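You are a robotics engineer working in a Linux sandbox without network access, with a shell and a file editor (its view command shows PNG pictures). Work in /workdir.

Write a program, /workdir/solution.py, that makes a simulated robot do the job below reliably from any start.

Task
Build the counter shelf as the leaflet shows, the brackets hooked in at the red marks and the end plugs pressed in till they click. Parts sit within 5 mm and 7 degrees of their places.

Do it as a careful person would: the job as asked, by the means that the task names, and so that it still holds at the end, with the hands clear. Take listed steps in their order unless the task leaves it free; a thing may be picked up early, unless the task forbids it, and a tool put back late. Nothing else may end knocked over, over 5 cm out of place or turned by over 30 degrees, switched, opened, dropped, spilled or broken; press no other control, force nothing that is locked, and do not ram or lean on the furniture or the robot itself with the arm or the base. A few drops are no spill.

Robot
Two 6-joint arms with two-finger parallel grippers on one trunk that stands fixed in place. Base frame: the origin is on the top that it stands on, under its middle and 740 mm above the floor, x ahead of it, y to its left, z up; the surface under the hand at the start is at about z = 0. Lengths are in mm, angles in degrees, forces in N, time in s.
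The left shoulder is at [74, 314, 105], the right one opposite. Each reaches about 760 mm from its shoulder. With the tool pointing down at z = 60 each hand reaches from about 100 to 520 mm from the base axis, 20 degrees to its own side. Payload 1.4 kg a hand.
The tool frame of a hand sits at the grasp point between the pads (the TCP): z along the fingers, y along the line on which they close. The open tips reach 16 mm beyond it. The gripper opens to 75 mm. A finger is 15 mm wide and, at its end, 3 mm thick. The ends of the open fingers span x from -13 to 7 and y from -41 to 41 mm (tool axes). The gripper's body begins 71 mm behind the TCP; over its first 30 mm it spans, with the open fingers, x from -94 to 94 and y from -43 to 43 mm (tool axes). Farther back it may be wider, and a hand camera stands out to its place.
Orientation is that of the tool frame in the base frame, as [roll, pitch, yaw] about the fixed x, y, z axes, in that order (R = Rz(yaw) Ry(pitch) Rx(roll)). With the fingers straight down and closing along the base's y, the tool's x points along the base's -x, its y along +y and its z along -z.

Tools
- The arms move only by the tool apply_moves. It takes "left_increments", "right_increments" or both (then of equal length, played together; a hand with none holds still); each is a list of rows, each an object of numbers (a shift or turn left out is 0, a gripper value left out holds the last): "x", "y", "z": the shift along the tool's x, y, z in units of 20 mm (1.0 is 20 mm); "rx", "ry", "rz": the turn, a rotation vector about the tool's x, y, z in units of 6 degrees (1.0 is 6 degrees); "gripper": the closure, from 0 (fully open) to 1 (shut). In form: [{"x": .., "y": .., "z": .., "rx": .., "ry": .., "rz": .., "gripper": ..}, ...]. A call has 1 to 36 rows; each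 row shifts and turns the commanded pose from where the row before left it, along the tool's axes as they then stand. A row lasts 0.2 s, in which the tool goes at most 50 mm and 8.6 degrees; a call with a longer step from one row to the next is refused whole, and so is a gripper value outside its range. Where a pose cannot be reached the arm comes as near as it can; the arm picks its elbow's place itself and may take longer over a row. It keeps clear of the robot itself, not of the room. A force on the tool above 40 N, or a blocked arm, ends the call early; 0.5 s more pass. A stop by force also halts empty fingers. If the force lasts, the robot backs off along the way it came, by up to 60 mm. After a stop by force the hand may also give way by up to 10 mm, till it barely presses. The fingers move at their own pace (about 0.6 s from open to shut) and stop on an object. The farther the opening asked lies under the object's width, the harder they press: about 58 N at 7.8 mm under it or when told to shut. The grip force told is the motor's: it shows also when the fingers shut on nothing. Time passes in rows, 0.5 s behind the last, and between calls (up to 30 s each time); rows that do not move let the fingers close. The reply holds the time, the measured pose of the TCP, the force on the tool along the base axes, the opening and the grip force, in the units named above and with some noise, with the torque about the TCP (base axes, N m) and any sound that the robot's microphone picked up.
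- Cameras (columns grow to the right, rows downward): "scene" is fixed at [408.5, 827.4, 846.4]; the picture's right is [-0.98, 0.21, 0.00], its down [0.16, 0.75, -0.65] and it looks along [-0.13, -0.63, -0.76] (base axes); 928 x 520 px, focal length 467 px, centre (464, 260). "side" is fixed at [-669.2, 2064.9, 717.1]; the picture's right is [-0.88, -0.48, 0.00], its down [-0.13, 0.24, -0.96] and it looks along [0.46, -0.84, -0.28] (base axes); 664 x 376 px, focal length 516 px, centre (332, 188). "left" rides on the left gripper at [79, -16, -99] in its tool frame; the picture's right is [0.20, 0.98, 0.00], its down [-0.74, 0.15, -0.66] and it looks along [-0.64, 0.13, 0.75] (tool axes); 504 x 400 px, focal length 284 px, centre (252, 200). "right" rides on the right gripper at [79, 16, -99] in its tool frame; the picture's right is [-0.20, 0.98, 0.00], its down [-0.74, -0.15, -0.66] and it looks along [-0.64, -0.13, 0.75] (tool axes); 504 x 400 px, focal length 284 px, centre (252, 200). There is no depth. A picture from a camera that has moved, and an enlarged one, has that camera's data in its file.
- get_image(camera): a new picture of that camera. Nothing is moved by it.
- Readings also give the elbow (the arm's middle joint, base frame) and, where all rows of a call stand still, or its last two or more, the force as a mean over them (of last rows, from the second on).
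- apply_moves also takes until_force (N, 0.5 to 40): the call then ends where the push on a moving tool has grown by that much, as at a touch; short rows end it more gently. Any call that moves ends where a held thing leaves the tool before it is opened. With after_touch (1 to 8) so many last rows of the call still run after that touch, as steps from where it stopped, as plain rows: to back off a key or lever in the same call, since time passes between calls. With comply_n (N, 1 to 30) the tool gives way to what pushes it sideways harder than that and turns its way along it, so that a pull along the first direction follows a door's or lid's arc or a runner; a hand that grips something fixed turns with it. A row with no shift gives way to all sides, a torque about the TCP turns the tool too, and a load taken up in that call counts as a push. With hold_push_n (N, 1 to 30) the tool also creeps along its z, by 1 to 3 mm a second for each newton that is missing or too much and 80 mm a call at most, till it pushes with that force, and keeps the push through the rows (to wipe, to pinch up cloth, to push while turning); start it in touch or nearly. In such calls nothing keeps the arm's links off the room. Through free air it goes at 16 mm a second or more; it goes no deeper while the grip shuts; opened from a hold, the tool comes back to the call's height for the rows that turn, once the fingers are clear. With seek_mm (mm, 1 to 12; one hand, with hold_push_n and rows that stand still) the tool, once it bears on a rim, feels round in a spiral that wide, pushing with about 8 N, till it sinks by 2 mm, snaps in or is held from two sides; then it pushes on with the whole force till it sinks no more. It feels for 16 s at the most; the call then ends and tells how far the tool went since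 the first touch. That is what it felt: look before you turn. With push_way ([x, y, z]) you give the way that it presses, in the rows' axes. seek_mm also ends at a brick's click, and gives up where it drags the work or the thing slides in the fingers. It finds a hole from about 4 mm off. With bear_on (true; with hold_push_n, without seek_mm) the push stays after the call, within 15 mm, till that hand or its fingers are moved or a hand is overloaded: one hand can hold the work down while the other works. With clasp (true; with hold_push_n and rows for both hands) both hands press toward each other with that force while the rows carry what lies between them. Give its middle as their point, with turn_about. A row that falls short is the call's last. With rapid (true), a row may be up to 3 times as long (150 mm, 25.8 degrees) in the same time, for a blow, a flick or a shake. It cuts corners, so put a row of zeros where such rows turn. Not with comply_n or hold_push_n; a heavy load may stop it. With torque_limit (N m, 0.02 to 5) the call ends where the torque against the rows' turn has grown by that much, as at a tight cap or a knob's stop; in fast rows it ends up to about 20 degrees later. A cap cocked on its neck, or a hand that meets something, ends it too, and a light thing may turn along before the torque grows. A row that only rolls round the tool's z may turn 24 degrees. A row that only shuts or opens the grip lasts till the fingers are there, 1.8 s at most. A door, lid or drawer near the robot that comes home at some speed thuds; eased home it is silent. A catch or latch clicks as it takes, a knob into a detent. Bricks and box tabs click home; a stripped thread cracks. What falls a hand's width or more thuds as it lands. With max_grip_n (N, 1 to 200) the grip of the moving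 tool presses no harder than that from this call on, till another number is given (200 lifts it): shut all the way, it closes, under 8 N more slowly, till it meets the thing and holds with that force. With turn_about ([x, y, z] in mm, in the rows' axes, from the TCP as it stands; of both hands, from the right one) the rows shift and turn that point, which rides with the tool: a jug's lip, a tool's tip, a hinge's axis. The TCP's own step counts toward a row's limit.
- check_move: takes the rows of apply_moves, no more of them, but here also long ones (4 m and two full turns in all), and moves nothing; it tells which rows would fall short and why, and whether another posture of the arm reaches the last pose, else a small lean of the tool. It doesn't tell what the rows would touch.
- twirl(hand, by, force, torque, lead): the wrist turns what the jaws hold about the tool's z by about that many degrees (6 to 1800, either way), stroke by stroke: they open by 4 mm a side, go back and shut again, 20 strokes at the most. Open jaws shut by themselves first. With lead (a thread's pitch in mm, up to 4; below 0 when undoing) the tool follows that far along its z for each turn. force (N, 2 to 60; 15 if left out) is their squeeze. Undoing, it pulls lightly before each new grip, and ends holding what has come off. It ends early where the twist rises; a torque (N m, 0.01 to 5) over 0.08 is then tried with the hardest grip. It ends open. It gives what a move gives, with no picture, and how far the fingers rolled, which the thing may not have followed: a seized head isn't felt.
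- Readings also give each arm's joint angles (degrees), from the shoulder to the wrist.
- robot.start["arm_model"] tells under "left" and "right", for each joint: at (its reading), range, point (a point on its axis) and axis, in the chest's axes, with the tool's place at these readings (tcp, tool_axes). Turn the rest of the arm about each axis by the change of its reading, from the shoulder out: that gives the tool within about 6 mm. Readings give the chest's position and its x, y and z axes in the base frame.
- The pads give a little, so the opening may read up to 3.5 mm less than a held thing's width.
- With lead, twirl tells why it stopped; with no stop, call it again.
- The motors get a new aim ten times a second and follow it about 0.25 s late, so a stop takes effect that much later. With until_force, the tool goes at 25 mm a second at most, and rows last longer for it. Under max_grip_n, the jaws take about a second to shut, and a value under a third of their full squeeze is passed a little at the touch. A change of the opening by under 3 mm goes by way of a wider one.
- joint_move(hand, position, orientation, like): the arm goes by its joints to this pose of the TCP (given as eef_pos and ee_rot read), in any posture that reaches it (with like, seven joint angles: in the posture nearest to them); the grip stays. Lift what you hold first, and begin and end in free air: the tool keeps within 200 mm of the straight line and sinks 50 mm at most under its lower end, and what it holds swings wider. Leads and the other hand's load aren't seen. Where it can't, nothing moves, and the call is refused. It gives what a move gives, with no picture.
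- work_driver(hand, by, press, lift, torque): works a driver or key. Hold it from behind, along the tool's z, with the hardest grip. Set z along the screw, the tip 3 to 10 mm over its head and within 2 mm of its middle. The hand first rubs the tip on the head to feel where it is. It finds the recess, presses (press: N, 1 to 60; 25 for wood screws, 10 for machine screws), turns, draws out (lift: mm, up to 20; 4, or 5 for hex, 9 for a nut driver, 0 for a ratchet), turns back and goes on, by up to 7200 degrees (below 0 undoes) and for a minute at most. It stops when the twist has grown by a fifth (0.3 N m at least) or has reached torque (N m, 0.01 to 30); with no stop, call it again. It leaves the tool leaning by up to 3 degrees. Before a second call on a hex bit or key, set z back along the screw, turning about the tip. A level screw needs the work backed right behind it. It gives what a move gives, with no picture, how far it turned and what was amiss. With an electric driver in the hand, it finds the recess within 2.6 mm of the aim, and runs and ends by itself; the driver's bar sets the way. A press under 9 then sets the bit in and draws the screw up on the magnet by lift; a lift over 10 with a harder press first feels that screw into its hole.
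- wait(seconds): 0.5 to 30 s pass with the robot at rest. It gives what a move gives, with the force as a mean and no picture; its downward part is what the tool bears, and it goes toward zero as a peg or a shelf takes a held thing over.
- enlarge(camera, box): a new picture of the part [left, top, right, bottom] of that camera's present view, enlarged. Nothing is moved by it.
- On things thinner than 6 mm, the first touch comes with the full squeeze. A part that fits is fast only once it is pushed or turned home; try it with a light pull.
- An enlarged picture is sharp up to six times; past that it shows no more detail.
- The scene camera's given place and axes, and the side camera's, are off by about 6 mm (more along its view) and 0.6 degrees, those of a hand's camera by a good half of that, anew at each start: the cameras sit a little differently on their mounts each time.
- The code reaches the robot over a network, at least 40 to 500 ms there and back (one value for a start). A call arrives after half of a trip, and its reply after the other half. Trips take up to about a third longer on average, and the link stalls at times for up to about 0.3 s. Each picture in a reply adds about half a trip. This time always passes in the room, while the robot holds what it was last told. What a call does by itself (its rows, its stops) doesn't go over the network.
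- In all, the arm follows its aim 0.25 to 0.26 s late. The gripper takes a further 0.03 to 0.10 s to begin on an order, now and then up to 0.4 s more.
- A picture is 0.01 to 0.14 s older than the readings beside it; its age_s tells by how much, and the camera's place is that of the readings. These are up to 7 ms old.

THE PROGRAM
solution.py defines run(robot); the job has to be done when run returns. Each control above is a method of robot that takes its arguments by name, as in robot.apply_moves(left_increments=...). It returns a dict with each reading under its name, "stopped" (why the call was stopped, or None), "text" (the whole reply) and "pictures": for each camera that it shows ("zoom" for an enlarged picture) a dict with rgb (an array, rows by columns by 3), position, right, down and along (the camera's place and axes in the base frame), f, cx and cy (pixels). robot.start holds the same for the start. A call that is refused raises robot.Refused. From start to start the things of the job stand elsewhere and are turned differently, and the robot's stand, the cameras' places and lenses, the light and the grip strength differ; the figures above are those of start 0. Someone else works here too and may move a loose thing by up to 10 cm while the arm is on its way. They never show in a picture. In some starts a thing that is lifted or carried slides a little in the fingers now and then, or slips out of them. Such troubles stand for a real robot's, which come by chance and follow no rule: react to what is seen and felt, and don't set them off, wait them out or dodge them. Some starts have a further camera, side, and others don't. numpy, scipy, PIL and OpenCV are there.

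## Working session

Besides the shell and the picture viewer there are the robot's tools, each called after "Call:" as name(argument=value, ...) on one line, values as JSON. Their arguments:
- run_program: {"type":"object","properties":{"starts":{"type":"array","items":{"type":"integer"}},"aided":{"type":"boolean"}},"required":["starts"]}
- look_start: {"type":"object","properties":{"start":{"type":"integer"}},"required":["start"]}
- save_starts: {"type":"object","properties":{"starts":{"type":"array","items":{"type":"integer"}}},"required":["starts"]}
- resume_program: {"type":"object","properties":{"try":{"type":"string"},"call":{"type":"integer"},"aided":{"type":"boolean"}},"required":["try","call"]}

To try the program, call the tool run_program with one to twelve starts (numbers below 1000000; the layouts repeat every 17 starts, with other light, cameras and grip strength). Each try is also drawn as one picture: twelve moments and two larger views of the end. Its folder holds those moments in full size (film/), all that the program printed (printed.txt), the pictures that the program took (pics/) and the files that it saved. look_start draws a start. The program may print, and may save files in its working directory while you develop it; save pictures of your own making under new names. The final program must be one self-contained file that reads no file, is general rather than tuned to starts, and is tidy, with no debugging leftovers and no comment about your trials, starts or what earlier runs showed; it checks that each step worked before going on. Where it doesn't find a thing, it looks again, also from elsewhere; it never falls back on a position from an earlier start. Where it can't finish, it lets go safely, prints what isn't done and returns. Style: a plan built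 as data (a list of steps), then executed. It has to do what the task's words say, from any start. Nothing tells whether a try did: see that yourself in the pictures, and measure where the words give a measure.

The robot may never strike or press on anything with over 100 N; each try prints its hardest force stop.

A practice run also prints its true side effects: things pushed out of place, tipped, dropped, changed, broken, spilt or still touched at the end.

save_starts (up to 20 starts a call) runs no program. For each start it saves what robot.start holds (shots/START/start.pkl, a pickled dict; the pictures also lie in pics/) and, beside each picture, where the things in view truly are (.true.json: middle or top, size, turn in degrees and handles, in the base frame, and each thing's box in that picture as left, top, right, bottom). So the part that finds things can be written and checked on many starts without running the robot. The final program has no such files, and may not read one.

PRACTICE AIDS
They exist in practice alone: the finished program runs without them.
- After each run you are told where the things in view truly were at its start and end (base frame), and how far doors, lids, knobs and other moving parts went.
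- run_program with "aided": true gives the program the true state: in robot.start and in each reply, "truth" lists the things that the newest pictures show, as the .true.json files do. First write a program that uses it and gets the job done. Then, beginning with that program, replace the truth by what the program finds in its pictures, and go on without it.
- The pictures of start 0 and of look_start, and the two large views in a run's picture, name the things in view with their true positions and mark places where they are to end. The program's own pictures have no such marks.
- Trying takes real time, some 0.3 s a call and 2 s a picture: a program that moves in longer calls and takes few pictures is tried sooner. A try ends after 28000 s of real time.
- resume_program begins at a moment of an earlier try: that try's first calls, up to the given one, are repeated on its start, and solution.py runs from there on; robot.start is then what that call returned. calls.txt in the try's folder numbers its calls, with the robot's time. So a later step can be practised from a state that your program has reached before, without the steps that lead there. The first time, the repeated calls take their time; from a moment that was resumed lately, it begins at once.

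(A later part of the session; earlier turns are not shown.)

```bash
cd /workdir; sed -n 1,300p src/g_xsurvey.py
```

```text
# ---------------------------------------------------------------------------
# Finding things: many placings of a shape are tried against several pictures
# ---------------------------------------------------------------------------

# count: how many there are; reach: the mm by which a first guess may be off; tries: how many guesses that takes;
# proof: the share of its edges that must show; probes: points of it that are grey; zone: for the large things, the
# least and the most of x, y and yaw
Stock = collections.namedtuple("Stock", "count reach tries proof probes zone", defaults=[None, None])
STOCK = {"left tray": Stock(1, 12, 12000, 0.45, grid(0, (-140, 140), 8), ((230, 100, -125), (500, 700, -55))),
         "right tray": Stock(1, 12, 12000, 0.45, grid(0, (-140, 140), 8), ((230, -650, -125), (500, -50, -55))),
         "plinth": Stock(1, 9, 25000, 0.48, grid((-SOCKET_X, SOCKET_X), SOCKET_Y, 45), ((120, -220, 0), (400, 320, 360))),
         "upright": Stock(2, 8, 30000, 0.55), "board": Stock(2, 10, 30000, 0.55), "rail": Stock(2, 8, 10000, 0.55),
         "bracket": Stock(4, 7, 30000, 0.56), "plug": Stock(2, 4, 40000, 0.64)}


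def holders(kind, tray):
    """Where a tray's holders would keep the parts of a kind."""
    s = 1 if tray == "left tray" else -1
    return {"upright": [shift(78 * s, -140, 28) @ turn(x=-90)],
            "board": [pose((-83 * s, 0, 56), rot(120 * unit((-1, s, -s))))],
            "rail": [shift(-25 * s, 20, 18) @ turn(z=90)],
            "bracket": [shift(25 * s, y, 56) for y in (-20, 135)]}.get(kind, [])


@functools.cache
def loaded(tray):
    """The shape of a tray with the two large parts in it."""
    pieces, marks = [piece for piece in SHAPES[tray].pieces if piece[0][:, 2].max() < 16], []
    for kind in ("upright", "board"):
        (T,) = holders(kind, tray)
        pieces += [(apply(T, corners), *rest) for corners, *rest in SHAPES[kind].pieces]
        marks += [(apply(T, outline), T[:3, :3] @ normal, colour) for outline, normal, colour in SHAPES[kind].marks if colour]
    return Shape(pieces, marks)


@functools.cache
def rests(kind):
    """The poses in which a part can lie on a level surface, its middle over the origin."""
    shape, found = SHAPES[kind], [np.eye(4)] * (kind != "board")
    hull, middle = ConvexHull(shape.corners), shape.skin.mean(0)
    for plane in np.unique(hull.equations.round(3), axis=0):
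        foot = middle - (plane[:3] @ middle + plane[3] + 0.2) * plane[:3]
        if (hull.equations[:, :3] @ foot + hull.equations[:, 3]).max() < 0 and norm(foot - middle) < 30:
            if all(T[2, :3] @ plane[:3] > -0.99 for T in found):
                found.append(inv(frame((0, 0, 0), -plane[:3], (0.3, 1, 0.2))))
    return [shift(*-apply(T, shape.centre)[:2], -apply(T, shape.corners)[:, 2].min()) @ T for T in found]


def bulk(shape):
    """Points all over a shape and within it."""
    return np.vstack([shell(shape), 0.55 * shell(shape) + np.r_[0.45 * shape.centre, 0]])


def spun(T, twists, centre):
    """Poses turned about a point of theirs and shifted."""
    R, pivot = Rotation.from_rotvec(np.radians(twists[:, 3:])).as_matrix(), T[:, :3, :3] @ centre + T[:, :3, 3]
    result = T.copy()
    result[:, :3, :3] = R @ T[:, :3, :3]
    result[:, :3, 3] = pivot + twists[:, :3] - result[:, :3, :3] @ centre
    return result


def settled(shape, T, bodies):
    """Lets a shape come to rest on some bodies from each of many poses: it rocks till its middle gets no lower."""
    cell, middles, R = 3, T[:, :3, :3] @ shape.centre + T[:, :3, 3], np.float32(T[:, :3, :3])
    low, high = (np.percentile(middles[:, :2], share, axis=0) + margin for share, margin in ((1, -shape.radius), (99, shape.radius)))
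    ranges = [np.arange(a, b, cell) for a, b in zip(low, high)]
    ground, eye = np.dstack(np.meshgrid(*ranges, [0], indexing="ij")).reshape(-1, 3), np.array([300, 0, 1e6])
    blockers = screens(bodies)
    relief = np.concatenate([norm(part - eye) - first_hit(eye, part, blockers) for part in np.array_split(ground, 20)])
    relief = np.float32(relief.reshape(len(ranges[0]), -1))
    points = np.float32(np.vstack([shape.corners, shape.point[::len(shape.point) // 40], shape.skin[:int(shape.radius)]]) - shape.centre)
    levers = np.array([norm(np.cross(points, axis)).mean() for axis in np.eye(3)])
    heights, places = np.full(len(T), np.inf), np.float32((middles[:, :2, None] - low[:, None]) / cell + 0.5)
    for size in np.r_[0, np.geomspace(0.25, 0.006, 40)] * shape.radius:
        tries = R @ np.float32(Rotation.from_rotvec(size / levers * RANDOM.standard_normal((len(T), 3))).as_matrix())
        p = (tries.reshape(-1, 3) @ points.T).reshape(len(T), 3, -1)
        at = (p[:, :2] / cell + places).astype(np.int32)
        height = (relief.ravel().take(at[:, 0] * relief.shape[1] + at[:, 1], mode="clip") - p[:, 2]).max(1)
        R[height < heights], heights = tries[height < heights], np.minimum(height, heights)
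    T = np.tile(np.eye(4), (len(T), 1, 1))
    T[:, :3, :3] = Rotation.from_matrix(R).as_matrix()
    T[:, :3, 3] = np.c_[middles[:, :2], heights] - T[:, :3, :3] @ shape.centre
    return T


class Shot:
    """A view that is kept, with the robot as it stood in it."""

    STEP, FAR = 4, 3000

    def __init__(self, view, robot):
        self.view, self.noted = view, []
        self.robot = [Body(b.name, b.shape, inv(view.camera.pose) @ b.pose, view.camera) for b in robot]
        columns, rows = np.meshgrid(*(np.arange(0, n, self.STEP) + self.STEP / 2 - 0.5 for n in view.size))
        self.rays = np.dstack([(np.dstack([columns, rows]) - view.centre) / view.f, np.ones(rows.shape)])
        self.depth = np.full(rows.shape, self.FAR, np.float32)

    def shadow(self, body):
        """The depth at which a body stands in each part of the picture."""
        C, depth = self.view.camera.pose, np.full_like(self.depth, self.FAR)
        for corners, planes in zip((p[0] for p in body.shape.pieces), solids([body])):
            pixels, depths = self.view.project(apply(body.pose, corners))
            if depths.max() > 1:
                (left, top), (right, bottom) = np.clip([pixels.min(0) / self.STEP, pixels.max(0) / self.STEP + 1], 0, 999).astype(int)
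                rays, part = self.rays[top:bottom, left:right], depth[top:bottom, left:right]
                own = planes @ C
                slope = np.tensordot(own[:, :3], rays, (1, 2)) + 1e-9
                at = -own[:, 3, None, None] / slope
                enters, leaves = np.where(slope < 0, at, -np.inf).max(0), np.where(slope > 0, at, np.inf).min(0)
                part[:] = np.where((enters < leaves) & (enters > 0), np.minimum(part, enters), part)
        return depth

    def screen(self, things):
        """Takes note of what is known to stand in the picture."""
        for body in [b for b in self.robot + things if b not in self.noted]:
            self.depth = np.minimum(self.depth, self.shadow(body))
            if body.name not in ("link", "finger"):
                self.view.claim(Outline(self.view, body, screens(self.robot + things), 9000))
            self.noted.append(body)

    def locate(self, p, slack):
        """For points in the camera's frame (3 x ...): their places in the picture's maps, and which of them show."""
        view, z = self.view, np.maximum(p[2], 1)
        u, v = ((p[k] * (view.f / z) + np.float32(view.centre[k] + 0.5)).astype(np.int32) for k in (0, 1))
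        shown = (u >= 2) & (u < view.size[0] - 2) & (v >= 2) & (v < view.size[1] - 2)
        shown &= z < self.depth.ravel().take(v // self.STEP * self.depth.shape[1] + u // self.STEP, mode="clip") + slack
        return v * view.size[0] + u, shown

    def tint(self, points, colour):
        """How well points agree with a colour, and which of them show."""
        at, shown = self.locate(apply(inv(self.view.camera.pose), points).T, 6)
        return self.view.colour[colour].ravel().take(at, mode="clip") / 255, shown

    def rate(self, shape, T, count, reach):
        """For each pose of a shape: how much of it shows, and how much of that lies on edges and has its colour."""
        view, f4 = self.view, np.float32
        M = (inv(view.camera.pose) @ T).astype(f4)
        R, t = M[:, :3, :3].transpose(1, 0, 2), M[:, :3, 3].T[:, :, None]
        eye = -(R * t).sum(0)
        long = np.nonzero(shape.length > min(8, 1.5 * reach))[0]
        k = long[np.linspace(0, len(long) - 1, count).astype(int)]
        p, way = R @ shape.point[k].T.astype(f4) + t, R @ shape.way[k].T.astype(f4)
        front1, front2 = (eye @ n[k].T.astype(f4) > (n * shape.point)[k].sum(1).astype(f4) for n in (shape.n1, shape.n2))
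        du, dv = (way[j] - p[j] / np.maximum(p[2], 1) * way[2] for j in (0, 1))
        layer = (np.arctan2(du, -dv) * f4(BINS / np.pi) + f4(BINS + 0.5)).astype(np.int32) % BINS
        at, shown = self.locate(p, 3 + reach)
        shown &= view.claimed.ravel().take(at, mode="clip") == 0
        scale = view.f / np.maximum(M[:, 2, 3:], 60)
        weight = np.where(front1 & front2, f4(0.45), front1 | front2) * shown * np.minimum(np.hypot(du, dv), 1)
        distance = view.distance.ravel().take(layer * view.size.prod() + at, mode="clip") / (3 + 2 * reach * scale)
        near = (weight / (1 + distance * distance)).sum(1)
        k = slice(count // 2)
        at, shown = self.locate(R @ shape.skin[k].T.astype(f4) + t, 3 + reach)
        shown &= eye @ shape.skin_normal[k].T.astype(f4) > (shape.skin_normal * shape.skin)[k].sum(1).astype(f4)
        tint = shown * np.where(shape.skin_colour[k] == RED, f4(3), f4(1))
        hue = (view.colour.ravel().take(shape.skin_colour[k] * view.size.prod() + at, mode="clip") * tint).sum(1) / 255
        worth = np.minimum(scale[:, 0] * shape.radius / 25, 1) / count
        return worth * weight.sum(1), worth * near * (0.25 + 0.75 * (hue + 0.7) / (tint.sum(1) + 1))


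def rating(shots, shape, T, count, reach):
    """By how much poses of a shape agree with the shots, beyond chance."""
    shown, agreed = np.zeros((2, len(T)))
    middles = T[:, :3, :3] @ shape.centre + T[:, :3, 3]
    for shot in shots:
        pixels, depth = shot.view.project(middles)
        index = np.nonzero(shot.view.shows(pixels, -0.5 * shape.radius * shot.view.f / np.maximum(depth, 100)[:, None]))[0]
        for part in np.array_split(index, 1 + len(index) * count // 100000) if len(index) else ():
            more = shot.rate(shape, T[part], count, reach)
            shown[part], agreed[part] = shown[part] + more[0], agreed[part] + more[1]
    return (agreed - (0.2 + 0.014 * reach) * shown) / (shown + 0.4) ** 0.7


def distinct(shape, T, scores, apart, count, crowd):
    """The best poses that differ by some mm, with no more than a crowd of them in one spot."""
    order = np.argsort(-scores)[:12000]
    ends = np.vstack([shape.centre, shape.centre + np.diag(np.ptp(shape.corners, axis=0)) / 2])
    marks = (T[order, :3, :3] @ ends.T + T[order, :3, 3:]).transpose(2, 1, 0).astype(np.float32)
    room, kept = np.full(len(order), crowd), []
    while (room > 0).any() and len(kept) < count:
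        kept.append((room > 0).argmax())
        away = abs(marks - marks[:, :, kept[-1], None]).max(1)
        room -= (away[0] < 12 + 0.2 * shape.radius) + crowd * (away.max(0) <= apart)
    return order[kept]


@functools.cache
def likenesses(shape):
    """The turns of a shape that leave it looking much the same."""
    middle = shape.skin.mean(0)
    axes = np.linalg.eigh(np.cov(shape.skin.T))[1] if shape.radius > 30 else np.eye(3)
    size = np.ptp(shape.corners @ axes, axis=0)
    turns = [R for R in Rotation.create_group("O").as_matrix() if np.trace(R) < 2.9 and (abs(R) @ size / size).max() < 1.4]
    return np.array([pose(middle, axes @ R @ axes.T) @ shift(*-middle) for R in turns])


def search(shots, shape, T, reach, merit, wobble, spots=18):
    """The best placings of a shape and their scores. The most promising of many poses climb, from coarse to fine."""
    points, count, size = 36, 260, np.ptp(shape.corners, axis=0)
    T = T[distinct(shape, T, rating(shots, shape, T, points, reach) + merit(T, reach), reach, count, count // spots)]
    while reach > 0.8:
        spread = 0.55 * reach * np.r_[1, 1, wobble, np.degrees(np.r_[wobble, wobble, 1] / shape.radius)]
        twists = spread * RANDOM.standard_normal((len(T), 7000 // count, 6))
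        twists[:, :6], points, reach = 0, min(points + 12, 110), 0.75 * reach
        twists[:, 1:6, :3] = RANDOM.normal(0, 0.12 * size.max(), (len(T), 5, 1)) * T[:, None, :3, size.argmax()]
        tries = spun(np.repeat(T, twists.shape[1], 0), twists.reshape(-1, 6), shape.centre)
        best = np.argsort(-rating(shots, shape, tries, points, reach).reshape(len(T), -1))[:, :4]
        mean = spun(T, np.take_along_axis(twists, best[..., None], 1).mean(1), shape.centre)
        T = np.stack([mean, tries[best[:, 0] + twists.shape[1] * np.arange(len(T))]], 1).reshape(-1, 4, 4)
        scores = rating(shots, shape, T, points, reach) + merit(T, reach)
        better = scores.reshape(-1, 2).argmax(1) + np.arange(0, len(T), 2)
        count = max(50, int(0.7 * count))
        best = better[distinct(shape, T[better], scores[better], reach, count, max(5, count // spots))]
        T, scores = T[best], scores[best]
        leaders = distinct(shape, T, scores, 1, 8, 1)
        if reach > 1.5 and wobble > 0.3:
            T = np.vstack([T, *(T[leaders[:2 + 20 // len(likenesses(shape))], None] @ likenesses(shape))])
    return T[leaders], scores[leaders]


class Survey:
    """Looks around with all cameras till every thing is found; lost ones are sought first where they last were.

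    Looking closely, it goes over the dark places with enlarged pictures, as a small dark part hardly shows there otherwise.
    """

    def __init__(self, world, closely=False):
        self.world, self.lost, self.shots, self.hunches, self.checked = world, world.lost, [], [], []
        self.closely, self.dark = closely, 1.0
        self.points = grid(range(60, 631, 30), range(-720, 781, 30), 20)
        self.points[:, 2] += self.levels(self.points)
        self.covered, self.round = np.zeros(len(self.points)), 0

    def missing(self):
        return [kind for kind, stock in STOCK.items() if len(self.world.find(kind)) < stock.count]

    def scatter(self, point):
        """How far a part may well bounce and roll that falls from a point."""
        return max(110, 50 + 0.3 * point[2]) * (1 + 0.4 * self.closely)

    def likelihood(self, points, kinds):
        """How likely it is that a missing thing of these kinds lies at each of some points. A tray brings half the kit."""
        def around(middle, x, y):
            return np.exp(-0.5 * (((points - middle)[:, :2] / (x, y)) ** 4).sum(1))

        world = self.world
        zones = [np.array(STOCK[kind].zone)[:, :2] for kind in kinds if STOCK[kind].zone]
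        value = 0.01 + sum(2 * around((*zone.mean(0), 0), *np.ptp(zone, axis=0) / 2.5) for zone in zones)
        trays = [b.middle for b in world.things if b.name in TRAYS]
        for tray in trays:
            own = collections.Counter(b.name for b in world.things if norm(b.origin - tray) <= norm(b.origin - trays).min())
            lacking = any(own[kind] < STOCK[kind].count / 2 for kind in kinds if not STOCK[kind].zone)
            value += around(tray - (15, 0, 0), 260, 200) * (1 if lacking and not self.lost else 0.08)
        for b in [b for b in self.lost if b.name in kinds]:
            fall = b.middle if b.anchor is None else apply(b.anchor, b.centre)
            value += around(b.middle, 110, 110) + 2 * around(fall, *[self.scatter(fall)] * 2)
        return value * (world.room.shape.depth(points) > 0 if world.find("leaflet") else 1)

    def worth(self):
        """What a look at each point of the table is worth now."""
        return self.likelihood(self.points, self.missing()) * (0.02 + np.exp(-1.5 * self.covered)) * self.dark

    def shoot(self, eye, spot=None, width=None):
        world = self.world
        view = world.view(eye, spot, width)
        for body in [b for b in world.things if b.name not in FIXTURES and b.parent is None]:
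            world.belief.loosen(body, (0.35, 0.15))
        world.digest(eye, view, wide=True)
        if eye is not world:
            view.camera = Body(eye.name, parent=eye.camera)
            world.belief.loosen(view.camera, (0.1, 0.02))
            world.belief.attach(view.camera, None)
        self.covered += view.sight(self.points, screens(world.scenery(eye)))
        self.shots.append(Shot(view, [b for b in world.scenery(eye) if b not in world.things]))
        alike = [shot for shot in self.shots if (shot.view.camera is world.camera) == (eye is world)]
        if len(alike) > (4 if eye is world else 11):
            self.discard(alike[0])

    def discard(self, shot):
        self.shots.remove(shot)
        if shot.view.camera is not self.world.camera:
            self.world.belief.forget(shot.view.camera)

    def richest(self, worth, radius):
        """The point around which most is to be gained."""
        return max(self.points[np.argsort(-worth)[:200:2]], key=lambda point: worth @ (norm(self.points - point) < radius))

    def look_from_afar(self):
        """Enlarges the part of the scene camera's view that is worth most."""
        world = self.world
        worth = self.worth() * (world.lens.sight(self.points, screens(world.scenery(world))) > 0)
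        self.shoot(world, self.richest(worth, 220), 400)

    def send_camera(self, points, worth):
        """Brings the camera of a free hand to where it sees most of some points. Gives that arm, or None."""
        choices = [c for arm in self.world.arms if not arm.held for c in self.world.lookouts(arm, points, worth)]
        choices = sorted((c for c in choices if c[0] > 0), key=lambda c: -c[0])
        return next((arm for _, arm, q in choices if self.world.send_to(arm, [q])), None)
```

```bash
cd /workdir; sed -n 301,600p src/g_xsurvey.py
```

```text
    def look_from_near(self):
        arm = self.send_camera(self.points, self.worth())
        if arm and self.closely:
            for _ in range(2):
                worth = self.worth() * arm.lens.sight(self.points, screens(self.world.scenery(arm)))
                self.shoot(arm, self.richest(worth, 90), 170)
            self.dark = 0.25 + self.tinted(self.points, GREY)
        elif arm:
            self.shoot(arm)

    def check(self, middle):
        """Looks closely at a spot where a thing seems to lie."""
        world, points = self.world, middle + grid((-12, 12), (-12, 12), 12)
        self.checked.append(middle)
        arm = self.send_camera(points, np.ones(4))
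        if arm:
            self.shoot(arm, middle, 250)
        if world.lens.sight(points, screens(world.scenery(world))).all():
            self.shoot(world, middle, 300)

    def verdict(self, body, shots):
        """How well the shots bear a thing out, with and without the edges of known things, and from how many places."""
        results = []
        for fresh in (True, False):
            outlines = [Outline(shot.view, body, screens(self.world.things + shot.robot), fresh=fresh) for shot in shots]
            outlines = [o for o in outlines if o.weight.sum() > 2]
            for outline in outlines:
                outline.collect(5)
            outlines = sorted(outlines, key=lambda o: support([o]))[len(outlines) // 4:]
            results.append((support(outlines), len({tuple(o.view.camera.pose[:3, 3] // 30) for o in outlines if support([o]) > 0.45})))
        return min(results)

    def levels(self, points):
        """The height of the surface that bears a thing at each of some points."""
        heights = np.zeros(len(points))
        for body in sorted(self.world.things, key=lambda b: b.middle[2]):
            corners = apply(body.pose, body.shape.pieces[0][0])
            if np.ptp(corners[:, 2]) < 25 and body.shape.radius > 150 and body.name != "upright":
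                top, planes = np.sort(corners[:, 2])[4:].mean(), solids([body])[0]
                inside = (planes[abs(planes[:, 2]) < 0.3] @ (np.c_[points[:, :2], points[:, :2] * 0] + (0, 0, top, 1)).T).max(0) < 0
                heights[inside & ((top < 25) | (RANDOM.random(len(points)) < 0.4))] = top
        return heights

    def tinted(self, points, colour):
        """How far the shots agree that points have a colour."""
        tint = shown = 0
        for shot in self.shots:
            value, shows = shot.tint(points, colour)
            tint, shown = tint + value * shows, shown + shows
        return (tint + 0.1) / (shown + 0.5)

    def bareness(self, points):
        """How far some points have bare wood around them, from 0 to 1."""
        ground = grid(range(0, 700, 10), range(-800, 900, 10), 0)
        ground[:, 2] = self.levels(ground)
        wood = cv2.blur(self.tinted(ground, WOOD).reshape(70, -1), (9, 9))
        rows, columns = np.clip((points[:, :2] + (5, 805)) // 10, 0, (69, 169)).astype(int).T
        return np.clip((wood[rows, columns] - 0.18) / 0.25, 0, 1)

    def guesses(self, kind, spots=None):
        """Poses in which a thing may lie, anywhere or around some spots, drawn where the shots show its colour."""
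        stock, shape, poses = STOCK[kind], SHAPES[kind], np.array(rests(kind))
        for shot in self.shots:
            shot.screen(self.world.things)
        count = (6 if kind != "plinth" else 12) * stock.tries
        if stock.zone:
            places, rest = RANDOM.uniform(*stock.zone, (count, 3)), np.zeros(count, int)
            yaws, places[:, 2] = places[:, 2].copy(), 0
            spin = Rotation.from_euler("z", yaws[:, None], degrees=True)
            odds = np.prod([self.tinted(places + spin.apply(probe), GREY) ** 2 for probe in stock.probes], 0)
        else:
            odds = self.likelihood(self.points, [kind]) * np.where(self.covered > 0, 1, 0.4 * bool(self.lost))
            if spots is None:
                places = RANDOM.choice(self.points, count, p=odds / odds.sum()) + RANDOM.uniform(-15, 15, (count, 3))
            else:
                places = RANDOM.choice(spots, stock.tries) + RANDOM.normal(0, 0.25 * shape.radius, (stock.tries, 3))
            count = len(places)
            yaws, places[:, 2] = RANDOM.uniform(0, 360, count), self.levels(places)
            rest = RANDOM.integers(len(poses), size=count) * ((kind != "plug") | (RANDOM.random(count) < 0.4))
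            odds = self.tinted(places + (poses[:, :3, :3] @ shape.centre + poses[:, :3, 3])[rest], shape.skin_colour[0]) ** 5
            odds *= 1 + 6 * self.bareness(places)
        k = np.argsort(RANDOM.exponential(size=count) / odds)[:stock.tries]
        T = spun(poses[rest[k]], np.column_stack([places[k], np.zeros((len(k), 2)), yaws[k]]), shape.centre)
        return np.vstack([T, self.tumbled(kind, T[:6000])]) if not stock.zone and (self.lost or self.round > 3) else T

    def tumbled(self, kind, T):
        """Poses in which a part may have fallen to rest on other things, around some others. A long one keeps its heading."""
        shape, world, count = SHAPES[kind], self.world, len(T)
        middles, T = T[:, :3, :3] @ shape.centre + T[:, :3, 3], T.copy()
        T[::2] = spun(T[::2], RANDOM.normal(0, (0, 0, 0, 60, 60, 60), (len(T[::2]), 6)), shape.centre)
        anchors = [b.anchor for b in self.lost if b.name == kind and b.anchor is not None and shape.radius > 100]
        for k, anchor in enumerate(anchors):
            own = slice(k, 2 * count // 3, len(anchors))
            along = anchor[:3, np.ptp(shape.corners, axis=0).argmax()]
            rolls = np.outer(RANDOM.uniform(-180, 180, len(T[own])), np.r_[0, 0, 0, along])
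            T[own] = spun(spun(np.tile(anchor, (len(rolls), 1, 1)), rolls, shape.centre), RANDOM.normal(0, (0, 0, 0, 0, 0, 18), rolls.shape), shape.centre)
            middles[own] = RANDOM.normal(apply(anchor, shape.centre), 50, (len(rolls), 3))
        T[:, :3, 3] = middles - T[:, :3, :3] @ shape.centre
        around = [world.plates, *(b for b in world.things if b.name not in ("upright", "plug") or not world.is_built(b))]
        around = around + [world.room] if shape.radius > 100 else [b for b in around if b.name != "leaflet"]
        low = [b for b in around if apply(b.pose, b.shape.corners)[:, 2].min() < 60]
        return settled(shape, T, around) if low == around else np.vstack([settled(shape, T[::2], around), settled(shape, T[1::2], low)])

    def oddness(self, kind, middles):
        """How far some places are, from 0 to 1, from where the missing parts of a kind can have got to since they fell."""
        anchors = [b.anchor for b in self.lost if b.name == kind]
        if len(anchors) < STOCK[kind].count - len(self.world.find(kind)) or any(anchor is None for anchor in anchors):
            return np.zeros(len(middles))
        away = np.min([norm((middles - fall)[:, :2]) - self.scatter(fall) for fall in (apply(T, SHAPES[kind].centre) for T in anchors)], 0)
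        return np.clip((away - 0.3 * SHAPES[kind].radius) / 120, 0, 1)

    def bear_out(self, bodies, shots, wide=False):
        for shot in shots:
            self.world.belief.fit(shot.view, bodies, self.world.things + shot.robot, tries=1500, count=2, wide=wide)

    def views(self, body):
        """Each view with what may hide a thing in it."""
        return [(shot.view, screens([b for b in self.world.things if b is not body] + shot.robot)) for shot in self.shots]

    def face_up(self, rail):
        """Turns a rail over if its pegs show on the other side of the bar."""
        over = rail.pose @ FLIPS["rail"][1]
        bar, votes = solids([rail])[:1], []
        ground = solids([self.world.table, *(b for b in self.world.things if b.name in FIXTURES)])
        for T in (rail.pose, over):
            pegs, vote = apply(T, grid((-PEG_X, PEG_X), (-1, 1), (-3, -5))), 0
            for shot in self.shots:
                eye, (tint, shown) = shot.view.camera.pose[:3, 3], shot.tint(pegs, GREEN)
                apart = ~hidden(eye, 2 * pegs - eye, (bar - (0, 0, 0, 1.5), np.array([[*rail.middle, 130]])))
                vote += (tint - 0.4) @ (shown & apart)
            sunk = -clearance(np.c_[pegs, np.zeros(len(pegs))][None], np.eye(4), ground)[0]
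            votes.append(vote + 0.5 * T[2, 2] - len(self.shots) * np.clip(sunk - 2, 0, 3))
        note("pegs", np.array(votes))
        if votes[1] > votes[0]:
            rail.pose = over

    def find_tray(self, kind):
        """Looks for a loaded tray in the newest shot, whose camera may still be well off."""
        world, shot = self.world, self.shots[-1]
        wobble = 0.1 if shot.view.camera is world.camera else 0.6
        found = search([shot], loaded(kind), self.guesses(kind), STOCK[kind].reach, lambda T, reach: 0, wobble)
        for T, score in list(zip(*found))[:2]:
            start = world.belief.snapshot()
            bodies = [world.add(kind, level(*T[:2, 3], 0, heading(T)), (15, 15, 0.3, 0.1, 0.1, 2.5))]
            for part in ("upright", "board"):
                bodies.append(world.add(part, holders(part, kind)[0], (1, 0.4), bodies[0]))
            self.bear_out(bodies, [shot])
            verdicts = [self.verdict(b, [shot]) for b in bodies]
            note("tray", kind, bodies[0].middle, heading(T), score, np.array(verdicts))
            if all(good for _, good in verdicts[1:]) and np.mean([v[0] for v in verdicts]) > 0.5:
                self.bear_out(bodies, self.shots[-2::-1], wide=True)
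                for body in bodies[1:]:
                    world.belief.attach(body, None)
                return
            for body in bodies:
                world.remove(body)
            world.belief.restore(start)

    def find_leaflet(self):
        """It stands between the trays, just before the wall. Its print is too easily taken for edges to tell about the cameras."""
        world = self.world
        for body in world.find("leaflet"):
            world.remove(body)
        x, y, _ = np.mean([b.middle for b in world.things if b.name in TRAYS], 0)
        leaflet = world.add("leaflet", level(x + 130, y, 0, -90), (8, 8, 0.3, 0.1, 0.1, 1.5))
        start = world.belief.snapshot()
        self.bear_out([leaflet], self.shots)
        fitted = leaflet.pose
        world.belief.restore(start)
        leaflet.pose = fitted
        note("leaflet", leaflet.middle, heading(leaflet.pose), *self.verdict(leaflet, self.shots))
        world.set_wall()

    def candidates(self, kind):
        """Poses in which a missing thing seems to lie. For the small parts the best spots are searched again."""
        world, stock, shape = self.world, STOCK[kind], SHAPES[kind]
        earlier = np.reshape([b.pose for b in self.lost if b.name == kind], (-1, 4, 4))
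        stowed = np.reshape([b.pose @ H for b in world.things if b.name in TRAYS for H in holders(kind, b.name)], (-1, 4, 4))

        def merit(T, reach):
            """A thing mostly stands upright on something; a patch of its colour amid bare table speaks for it."""
            middles = T[:, :3, :3] @ shape.centre + T[:, :3, 3]
            room = clearance(bulk(shape), T, solids([world.table, *world.things]), 10.0) if len(T) < 1000 else 0
            there = (abs(T[:, None] - earlier)[:, :, :3].max(3).max(2) < 4).any(1)
            return ((0.12 + 0.07 * self.bareness(middles)) * self.tinted(middles, shape.pieces[0][1]) + 0.04 * (T[:, 2, 2] > 0.9)
                    - 0.03 * np.maximum(0, abs(room) - 1 - 0.5 * reach) * ~there - 0.15 * self.oddness(kind, middles))

        T, scores = search(self.shots, shape, np.vstack([self.guesses(kind), earlier, stowed]), stock.reach, merit, 0.1 if stock.zone else 0.6)
        if kind in ("bracket", "plug"):
            best = T[:stock.count - len(world.find(kind)) + 1]
            more = self.guesses(kind, best[:, :3, :3] @ shape.centre + best[:, :3, 3])
            more = search(self.shots, shape, more, 0.7 * stock.reach, merit, 0.6, len(best) + 1)
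            T, scores = np.vstack([T, more[0]]), np.r_[scores, more[1]]
        vacant = [H for H in stowed if all(norm(b.middle - apply(H, shape.centre)) > 30 for b in world.find(kind))]
        return [T[k] for k in distinct(shape, T, scores, 3, stock.count + 6, 3) if scores[k] > 0.16] + vacant

    def place(self, kind, T):
        """Adds a thing, fitted to the shots. One that seems to rest on the table is taken to."""
        shape, spread = SHAPES[kind], (1.5, 2)
        up = max((rest[2, :3] for rest in rests(kind)), key=lambda up: up @ T[2, :3])
        flat = nudged(T, np.r_[0, 0, 0, np.degrees(np.cross(T[:3, :3] @ up, (0, 0, 1)))], apply(T, shape.centre))
        height = apply(flat, shape.corners)[:, 2].min()
        if STOCK[kind].zone or (up @ T[2, :3] > 0.985 and height < 4.5):
            T, spread = shift(z=-height) @ flat, (3, 3, 0.3, 0.1, 0.1, 1) if STOCK[kind].zone else (1.5, 1.5, 0.5, 0.7, 0.7, 2)
        body = self.world.add(kind, T, spread)
        self.bear_out([body], self.shots)
        if kind == "rail":
            self.face_up(body)
        if kind in ("board", "upright"):
            body.pose = body.pose @ turned_over(body, FLIPS[kind], self.views(body))[0]
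            self.world.belief.loosen(body, (1.5, 0.7), keep=0)
            self.bear_out([body], self.shots[-3:])
        return body

    def adopt(self, body):
        """Takes a thing that was found for the nearest one of its kind that was lost."""
        for lost in sorted((b for b in self.lost if b.name == body.name), key=lambda b: norm(b.middle - body.middle))[:1]:
            body.anchor, body.origin, body.strayed = lost.anchor, lost.origin, True
            self.lost.remove(lost)

    def trial(self, kind, T):
        """How well a thing at a pose is borne out and how likely it is there, from how many places, and the thing as fitted."""
        world = self.world
        start, body = world.belief.snapshot(), self.place(kind, T)
        share, good = self.verdict(body, self.shots)
        if kind == "board":
            borne, shown = tally(body, self.views(body))
            note("tally", share, borne, shown)
            share = min(share, 0.4 + 2 * borne / (shown + 40))
        world.remove(body)
        world.belief.restore(start)
        share *= 1 - 0.25 * (clearance(shell(body.shape), body.pose, solids([world.table, *world.things]))[0] > 4.5)
        errors = sum(b.name == kind and abs(b.pose - body.pose)[:3].max(0) @ (9, 9, 9, 1) < 10 for b in world.errors)
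        share -= 0.2 * self.oddness(kind, body.middle[None])[0] + 0.05 * min(errors, 3)
        note("try", kind, body.middle, body.pose[2, :3], heading(body.pose, 1), share, good)
        return share, good, body

    def rivals(self, body):
        """Other poses in which a thing would look much the same."""
        shape = body.shape
        yield from body.pose @ likenesses(shape) if body.name in ("bracket", "upright") else ()
        for side in (-1, 1) if shape.radius > 100 and body.name != "plinth" else ():
            slides = shifts(np.outer(side * np.arange(20, 100), np.eye(3)[np.ptp(shape.corners, axis=0).argmax()]))
            T = body.pose @ np.vstack([slides @ flip for flip in FLIPS.get(body.name, [np.eye(4)])])
            yield T[rating(self.shots, shape, T, 300, 2).argmax()]
        for rest in rests(body.name) if body.name in ("bracket", "plug") else ():
            places = RANDOM.normal(body.middle, 2 + 0.05 * shape.radius, (1500, 3))
            twists = np.c_[places[:, :2], self.levels(places), 0 * places[:, :2], RANDOM.uniform(0, 360, 1500)]
            T = spun(np.tile(rest, (1500, 1, 1)), twists, shape.centre)
            yield T[rating(self.shots, shape, T, 70, 1.5).argmax()]

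    def find(self, kind):
        """Adds the things of a kind that two shots bear out; a doubtful one is kept as a hunch."""
        world, stock, spots = self.world, STOCK[kind], []
        trials = sorted((self.trial(kind, T) for T in self.candidates(kind)), key=lambda trial: -trial[0])
        for share, _, body in list(trials):
            if len(spots) <= stock.count - len(world.find(kind)) and all(norm(body.middle - spot) > 20 for spot in spots):
                spots.append(body.middle)
                trials += [self.trial(kind, T) for T in self.rivals(body)] if 0.36 < share < 0.8 else []
        taken, floors = [], solids([b for b in world.things if b.name in FIXTURES[:3]])
        floors[..., 3] -= 20 * (floors[..., 2] < -0.9)
        for share, good, body in sorted(trials, key=lambda trial: -trial[0]):
            others = np.vstack([floors, solids([b for b in world.things + taken if b.name not in FIXTURES])])
            if kind in self.missing() and clearance(bulk(body.shape), body.pose, others)[0] > -3 - 0.4 * self.round:
                if share > stock.proof * (1 - 0.015 * self.round) + 0.025 * max(0, 5 - self.round) * bool(self.lost) and good > 1:
                    self.adopt(self.place(kind, body.pose))
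                elif share > 0.7 * stock.proof:
                    taken.append(body)
                    checks = sum(norm(body.middle - middle) < 15 for middle in self.checked)
                    self.hunches.append((share / stock.proof - 0.25 * checks, kind, body.middle))

    def complete(self, rounds=10):
        """Gives whether all things are found."""
        world = self.world
        try:
            for self.round in range(rounds):
                for look in (self.look_from_afar, self.look_from_near):
                    look()
                    for kind in TRAYS if not world.find("leaflet") else ():
                        if kind in self.missing():
                            self.find_tray(kind)
                if (not world.find("leaflet") or (self.round == 2 and not world.find("plinth"))) and not set(TRAYS) & set(self.missing()):
                    self.find_leaflet()
                for promise, _, middle in sorted((h for h in self.hunches if h[1] in self.missing()), key=lambda h: -h[0])[:2]:
                    if promise > 0.7 + 0.2 * (self.round < 4):
                        self.check(middle)
                if self.round >= (1 if self.lost else 2) and world.find("leaflet"):
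                    self.hunches = []
                    for kind in self.missing():
                        self.find(kind)
                    if not self.missing():
                        break
        finally:
            for shot in list(self.shots):
                self.discard(shot)
            world.belief.cov[:len(world.first_doubt), :len(world.first_doubt)] += 0.02 * world.first_doubt
        return not self.missing()
```

```bash
cd /workdir; export OMP_NUM_THREADS=1; cat dev/mont.py; sed -n '/pic51[3-9]\|pic52\|pic53/p' runs/035_start155/log.txt | cut -c1-140 | head -40; python3 dev/mont.py 4 0 0.8 runs/035_start155/o/{515,516,517,518,519,520,521,522,523,524,525,526}.jpg
```

```text
import sys
from PIL import Image, ImageDraw
def mont(out,files,cols=3,rot=0,scale=1.0):
    ims=[Image.open(f).convert('RGB').rotate(rot,expand=True) for f in files]
    ims=[i.resize((int(i.width*scale),int(i.height*scale)),Image.LANCZOS) for i in ims]
    w=max(i.width for i in ims);h=max(i.height for i in ims)
    M=Image.new('RGB',(w*min(cols,len(ims)),h*((len(ims)+cols-1)//cols)))
    for k,(i,f) in enumerate(zip(ims,files)):
        ImageDraw.Draw(i).text((2,2),f.split('/')[-1],fill=(255,255,0))
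        M.paste(i,((k%cols)*w,(k//cols)*h))
    M.save(out)
if __name__=='__main__':
    mont('/workdir/v/m.png',sys.argv[4:],int(sys.argv[1]),int(sys.argv[2]),float(sys.argv[3]))
  291 c161   pic52 right 0.2s rig0.8 *upr0.9 boa1.0 pli0.7 rai1.0 rai0.8 bra0.9 bra0.7
  304 c169   pic53 right 0.5s rig0.8 boa1.0 pli0.7 rai1.0 rai0.8 bra0.9 bra0.8 *upr0.9
 2152 c1314   pic513 right 0.5s lef0.8 boa0.6 pli0.8 rai1.0 bra0.9 *plu0.6 *plu0.6
 2157 c1317   pic514 right 0.3s lef0.7 boa0.6 pli0.9 bra0.9 *plu0.6 *plu0.6
 2161 c1320   pic515 right 0.3s lef0.8 boa0.6 pli0.9 bra0.7 *plu0.5 *plu0.6 *plu0.5
 2175 c1328   pic516 right 0.5s lef0.8 boa0.7 pli0.8 rai1.0 bra0.9 *plu0.6
 2182 c1331   pic517 right 0.3s upr0.7 *plu0.6 *plu0.6
 2182 c1332   pic518 right 0.2s *upr0.7 *plu0.5 *plu0.6
 2182 c1333   pic519 right 0.2s upr0.8 *plu0.6 *plu0.7 *plu0.6
 2189 c1336   pic520 left 1.1s boa0.8 rig0.6 *upr0.7 bra0.4 rai0.6 boa0.8 *upr0.8 rai0.6 boa0.8 *upr0.7 rai0.6 boa0.8 *upr0.7 rai0.6 MISS pl
 2189 c1337   pic521 left 0.3s boa1.0 upr0.8 bra0.9 MISS plug
 2189 c1338   pic522 right 0.2s *upr0.7 *plu0.5 *plu0.6
 2189 c1339   pic523 right 0.3s upr0.8 *plu0.5
 2196 c1342   pic524 left 0.8s boa0.9 rig0.6 *upr0.7 rai0.6 boa0.9 *upr0.7 rai0.6 boa0.9 *upr0.7 rai0.6 boa0.9 *upr0.7 rai0.6 MISS plug
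 2196 c1343   pic525 left 0.3s boa1.0 upr0.8 bra0.5 MISS plug
 2196 c1344   pic526 right 0.3s boa1.0 rig0.7 *upr0.8 *plu0.7
 2196 c1345   pic527 right 0.3s boa1.0 upr0.8 *plu0.5 *plu0.5 *plu0.8
 2203 c1348   pic528 left 0.9s boa0.9 rig0.6 *upr0.7 rai0.6 *plu0.6 *plu0.6 boa0.9 *upr0.8 rai0.6 boa0.9 *upr0.7 rai0.6 boa0.9 *upr0.7 rai0.
 2203 c1349   pic529 left 0.2s boa1.0 upr0.9 bra0.7 MISS plug
 2203 c1350   pic530 right 0.3s boa0.9 *upr0.8 *plu0.4 *plu0.6
 2203 c1351   pic531 right 0.2s upr0.9 *plu0.7 *plu0.6 *plu0.2
 2213 c1356   pic532 left 0.8s boa0.9 rig0.6 *upr0.7 rai0.6 *plu0.6 *plu0.6 boa0.9 *upr0.7 rai0.6 boa0.9 *upr0.7 rai0.6 boa0.9 *upr0.7 rai0.
 2213 c1357   pic533 left 0.2s boa1.0 upr0.9 *plu0.6 *plu0.6
 2213 c1358   pic534 right 0.2s boa1.0 *upr0.9 *plu0.9
 2213 c1359   pic535 right 0.0s boa1.0 upr0.8 *plu0.9
 2219 c1363   pic536 left 0.8s boa0.8 rig0.6 *upr0.7 rai0.6 *plu0.4 boa0.9 *upr0.7 rai0.6 boa0.9 *upr0.7 boa0.9 *upr0.7 rai0.6
 2219 c1364   pic537 left 0.1s boa1.0 upr0.8 bra0.6 plu0.5
 2219 c1365   pic538 right 0.2s boa1.0 *upr0.7 *plu0.7
 2219 c1366   pic539 right 0.0s boa1.0 upr0.9 plu0.8
```

View /workdir/v/m.png

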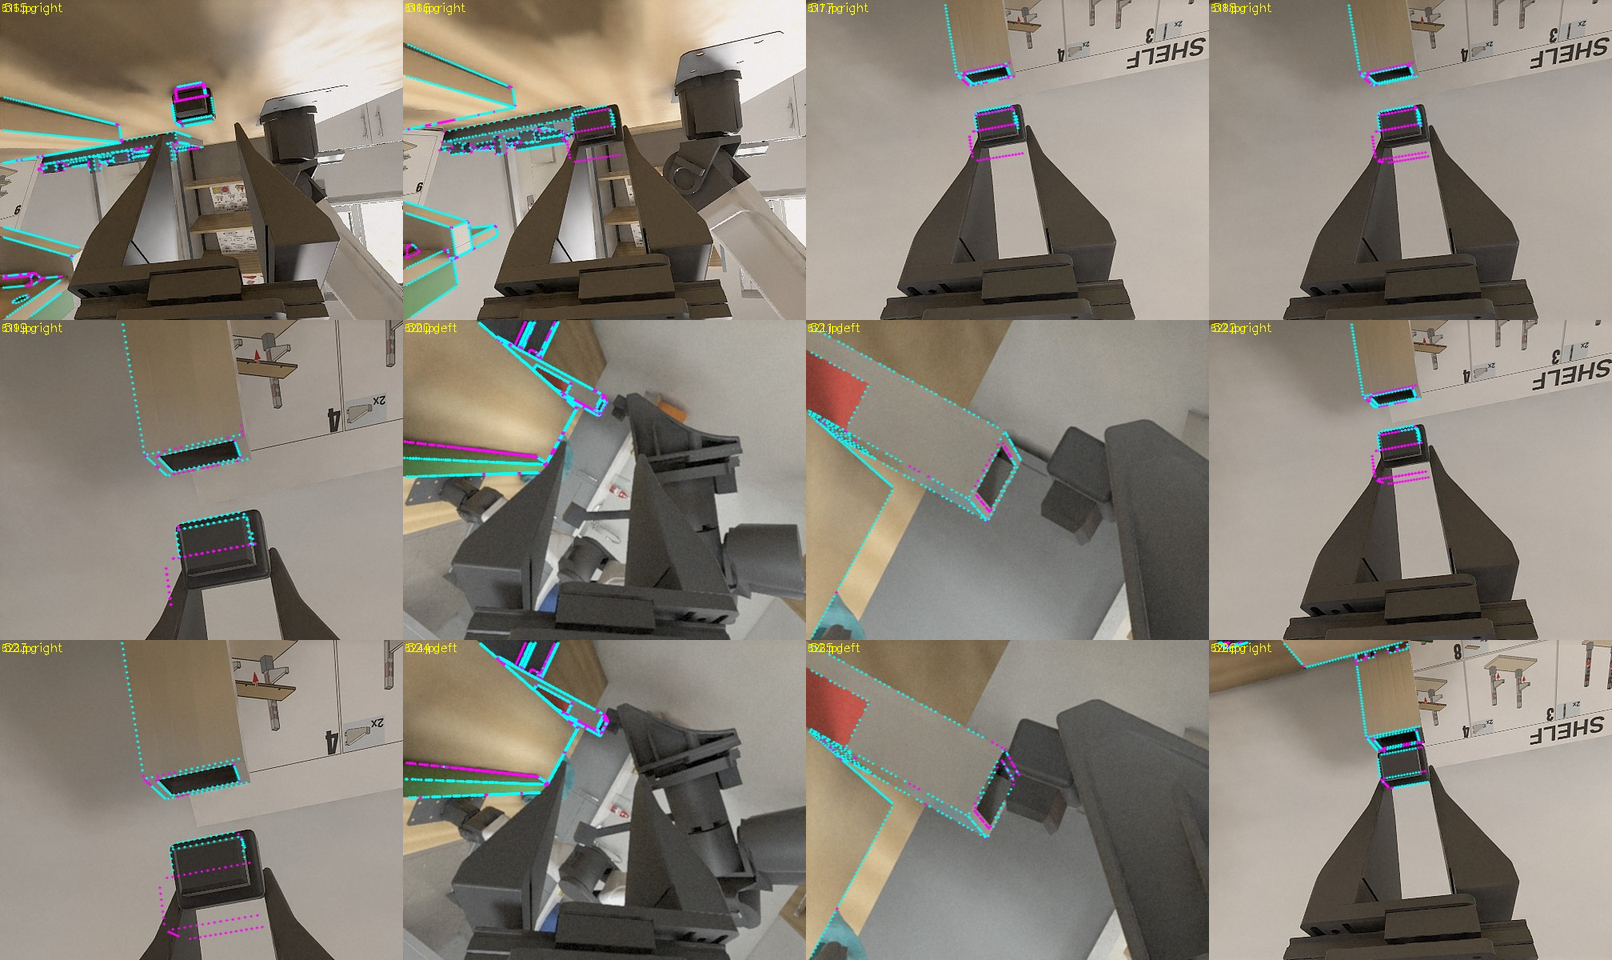

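```bash
cd /workdir; sed -n 1,45p src/d_vision.py; sed -n 80,168p src/d_vision.py; sed -n 432,458p src/d_vision.py; cat dev/off.py | head -40; grep -l "no click" runs/*/printed.txt
```

```text
# ---------------------------------------------------------------------------
# Seeing: the edges of the shapes are fitted to the edges in the pictures
# ---------------------------------------------------------------------------

BINS, FAR = 12, 3000
RANDOM = np.random.default_rng(1)


class Body:
    """A frame, with or without a shape, placed in its parent's frame."""

    def __init__(self, name, shape=None, local=None, parent=None):
        self.name, self.shape, self.parent = name, shape, parent
        self.local = np.eye(4) if local is None else local.copy()
        self.centre = shape.centre if shape else np.zeros(3)
        self.origin, self.anchor = self.middle, None    # where it was first seen, and its pose on last leaving a hand
        self.strayed = False                            # whether it has had to be found anew

    @property
    def pose(self):
        return self.local if self.parent is None else self.parent.pose @ self.local

    @pose.setter
    def pose(self, T):
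        self.local = T.copy() if self.parent is None else inv(self.parent.pose) @ T

    @property
    def middle(self):
        return apply(self.pose, self.centre)

    @property
    def setting(self):
        return self.local

    def displace(self, setting, twist):
        self.local = setting @ nudged(np.eye(4), twist, self.centre)

    def screws(self):
        return screws(self.pose @ shift(*self.centre))

    def chain(self):
        return [self] + (self.parent.chain() if self.parent else [])


def camera_pose(picture):
class Lens:
    """How a camera, which is a body, maps the room to a picture."""

    def __init__(self, picture, camera):
        self.camera, self.f = camera, float(picture["f"])
        self.centre = np.array([picture["cx"], picture["cy"]], float) - 0.5
        self.size = np.array(np.shape(picture["rgb"])[1::-1])

    def project(self, points):
        """The pixels and depths of points of the base frame."""
        p = apply(inv(self.camera.pose), points)
        depth = np.maximum(p[..., 2], 1.0)
        return self.centre + self.f * p[..., :2] / depth[..., None], depth

    def shows(self, pixels, border=3):
        return ((pixels > border) & (pixels < self.size - 1 - border)).all(-1)

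    def sight(self, points, blockers):
        """How well the points show, from 0 to 1: best from near and from above."""
        eye, (pixels, depth) = self.camera.pose[:3, 3], self.project(points)
        shown = self.shows(pixels, 12) & ~hidden(eye, points, blockers)
        return shown * np.minimum(1, self.f / depth / 0.8) * unit(eye - points)[:, 2]

    def flow(self, points):
        """How the pixels of points move with a screw (points x 2 x 6)."""
        C = self.camera.pose
        p = apply(inv(C), points)
        depth = np.maximum(p[:, 2], 1)[:, None, None]
        J = C[:3, :3].T @ sway(points)
        return self.f / depth * (J[:, :2] - p[:, :2, None] / depth * J[:, 2:])


class View(Lens):
    """One picture with its edges and colours."""

    def __init__(self, picture, camera):
        super().__init__(picture, camera)
        self.rgb = np.asarray(picture["rgb"], np.uint8)
        rgb = np.float32(self.rgb)
        mix = np.array([[0.33, 0.34, 0.33], [0.5, -0.5, 0], [0.25, 0.25, -0.5]], np.float32)
        smooth = cv2.GaussianBlur(rgb @ mix.T, (0, 0), 0.9)
        self.gx, self.gy = (np.int16(cv2.Sobel(smooth, cv2.CV_32F, k, 1 - k, scale=16)) for k in (1, 0))
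        self.noise = max(32.0, float(np.percentile(norm(np.hypot(self.gx[::3, ::3], self.gy[::3, ::3])), 40)))
        self.colour = self._colours(cv2.GaussianBlur(rgb, (0, 0), 1.2))
        self.claimed = np.zeros(rgb.shape[:2], np.uint8)

    def bare(self, pixels):
        """Which pixels may show an edge of something new."""
        return self.lookup(self.claimed, 0, pixels)[0] == 0

    def claim(self, outline):
        """Sets aside the edges that an outline accounts for."""
        pixels, depths = self.project(apply(outline.body.pose, outline.point))
        for (u, v), depth in zip(np.round(pixels), depths):
            cv2.circle(self.claimed, (int(u), int(v)), int(1.8 + 0.7 * self.f / depth), 1, -1)
        self.__dict__.pop("distance", None)

    @staticmethod
    def _colours(rgb):
        """For each of the four colours, how well each pixel agrees with it (0 to 255)."""
        r, g, b = np.log(rgb + 8).transpose(2, 0, 1)
        red = np.clip((r - g - 0.4) / 0.2, 0, 1) * np.clip((0.45 - (g - b)) / 0.2, 0, 1)
        green = np.clip((g - r - 0.06) / 0.15, 0, 1) * np.clip((g - b - 0.15) / 0.2, 0, 1)
        rest = (1 - red) * (1 - green)
        glare, dark = (rgb[..., 0] - 205) / 30, np.percentile(g[::4, ::4], 90) - g
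        wood = rest * np.clip(np.maximum((r - b - 0.15) / 0.2, glare), 0, 1)
        grey = rest * np.clip((np.interp(dark, (0.6, 1, 1.3, 1.7), (0.55, 0.65, 0.65, 0.9)) - abs(r - b)) / 0.2, 0, 1)
        return np.uint8(255 * np.array([grey, wood, red, green]))

    def distance(self):
        """For each edge direction, each pixel's distance from an edge of that direction, in thirds of a pixel."""
        gx, gy = (cv2.GaussianBlur(np.float32(g), (0, 0), 0.8) for g in (self.gx, self.gy))
        xx, yy, xy = (gx * gx).sum(2), (gy * gy).sum(2), (gx * gy).sum(2)
        angle = 0.5 * np.arctan2(2 * xy, xx - yy)
        size = np.minimum(np.sqrt(xx + yy) * (100 / self.noise), 30000)
        edges = cv2.Canny((size * np.cos(angle)).astype(np.int16), (size * np.sin(angle)).astype(np.int16),
                          220, 400, L2gradient=True) > 0
        _, labels, stats, _ = cv2.connectedComponentsWithStats(edges.astype(np.uint8))
        edges &= (stats[labels, cv2.CC_STAT_AREA] > 6) & (self.claimed == 0)
        rows, columns = np.nonzero(edges)
        turned = angle[rows, columns] * BINS / np.pi
        maps = np.empty((BINS, *edges.shape), np.uint8)
        for k in range(BINS):
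            blank = np.ones(edges.shape, np.uint8)
            own = abs((turned - k + BINS / 2) % BINS - BINS / 2) < 1
            blank[rows[own], columns[own]] = 0
            maps[k] = np.minimum(3 * cv2.distanceTransform(blank, cv2.DIST_L2, 3) + 0.5, 255)
        return maps
            trial = np.vstack([kept, (kept[:, None] + noise).reshape(-1, len(size))])
            reach *= 0.68

    def fit(self, view, bodies, scene, least=0.4, evidence=1.5, tries=4000, count=3, wide=False):
        """Fits the bodies to a view. Gives the outlines of those that it bears out; the others play no part."""
        def outlines(some, most, border=3):
            blockers = screens(scene)
            return [o for o in (Outline(view, b, blockers, most, border) for b in some) if len(o.point) > 3]

        start, best = self.snapshot(), (-np.inf,)
        rough = outlines(bodies, max(40, 180 // max(1, len(bodies))), -25)
        for state in self.guesses(rough, count + 3 * wide, tries * (1 + 2 * wide), wide) if rough else []:
            self.restore(start, state)
            for reach, slacks in ((9, (3, 3, 2)), (5, (1.5, 1, 0.5, 0))):
                fine = outlines([o.body for o in rough], 260)
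                for outline in fine:
                    outline.collect(reach)
                state, strain = self.solve(start, state, fine, slacks)
            if sum(o.weight.sum() for o in fine) > evidence:
                best = max(best, (support(fine) - 0.003 * strain / (1 + 3 * wide), state, fine), key=lambda b: b[0])
        if best[0] < 0.6 * least:
            self.restore(start)
            return []
        self.restore(start, best[1])
        good = [o for o in best[2] if support([o]) > least]
        self.solve(start, best[1], good, (0,))
        return good
# offline: exec this, then W,built=ck('024_start7',0)
import os;os.makedirs('/tmp/off',exist_ok=True);os.chdir('/tmp/off')
exec(open('/workdir/dev/h.py').read())
sys.path.insert(0,'/workdir/dev');from fake import Fake
def ck(run,k):
    R=Fake(int(run.split('start')[1])%17);W,built=restore(f'/workdir/runs/{run}/ck_{k}.pkl',Proxy(R))
    for a in W.arms: R.T[a.name]=a.shoulder@a.command;R.gap[a.name]=a.gap
    return W,built
def setq(a,q):
    a.linkage.angles=q-a.linkage.errors;a.linkage.displace(a.linkage.errors,0)
def hold(W,a,part,G,gap):
    part.parent=a.hand;part.local=inv(G);a.held=part;a.gap=gap;a.shut=True
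    for f,s in zip(a.fingers,(-1,1)): f.local=shift(y=s*gap/2)
def blind(W):
    P=prog;R=W.robot.r
    P.World.digest=lambda s,e,v,wanted=(),**k:list(wanted);P.Fitting.miss=lambda s,k:np.zeros(3)
    def so(leg,part,f=P.shut_on): R.w=float(leg.grasp.width);f(leg,part)
    P.shut_on=so;P.View.__init__=lambda s,p,c:(P.Lens.__init__(s,p,c),setattr(s,'rgb',np.zeros((2,2,3))))[0]
def quiet(on=False): prog.note=(lambda *a:print(*map(fmt,a))) if on else (lambda *a:None)
runs/035_start155/printed.txt
```

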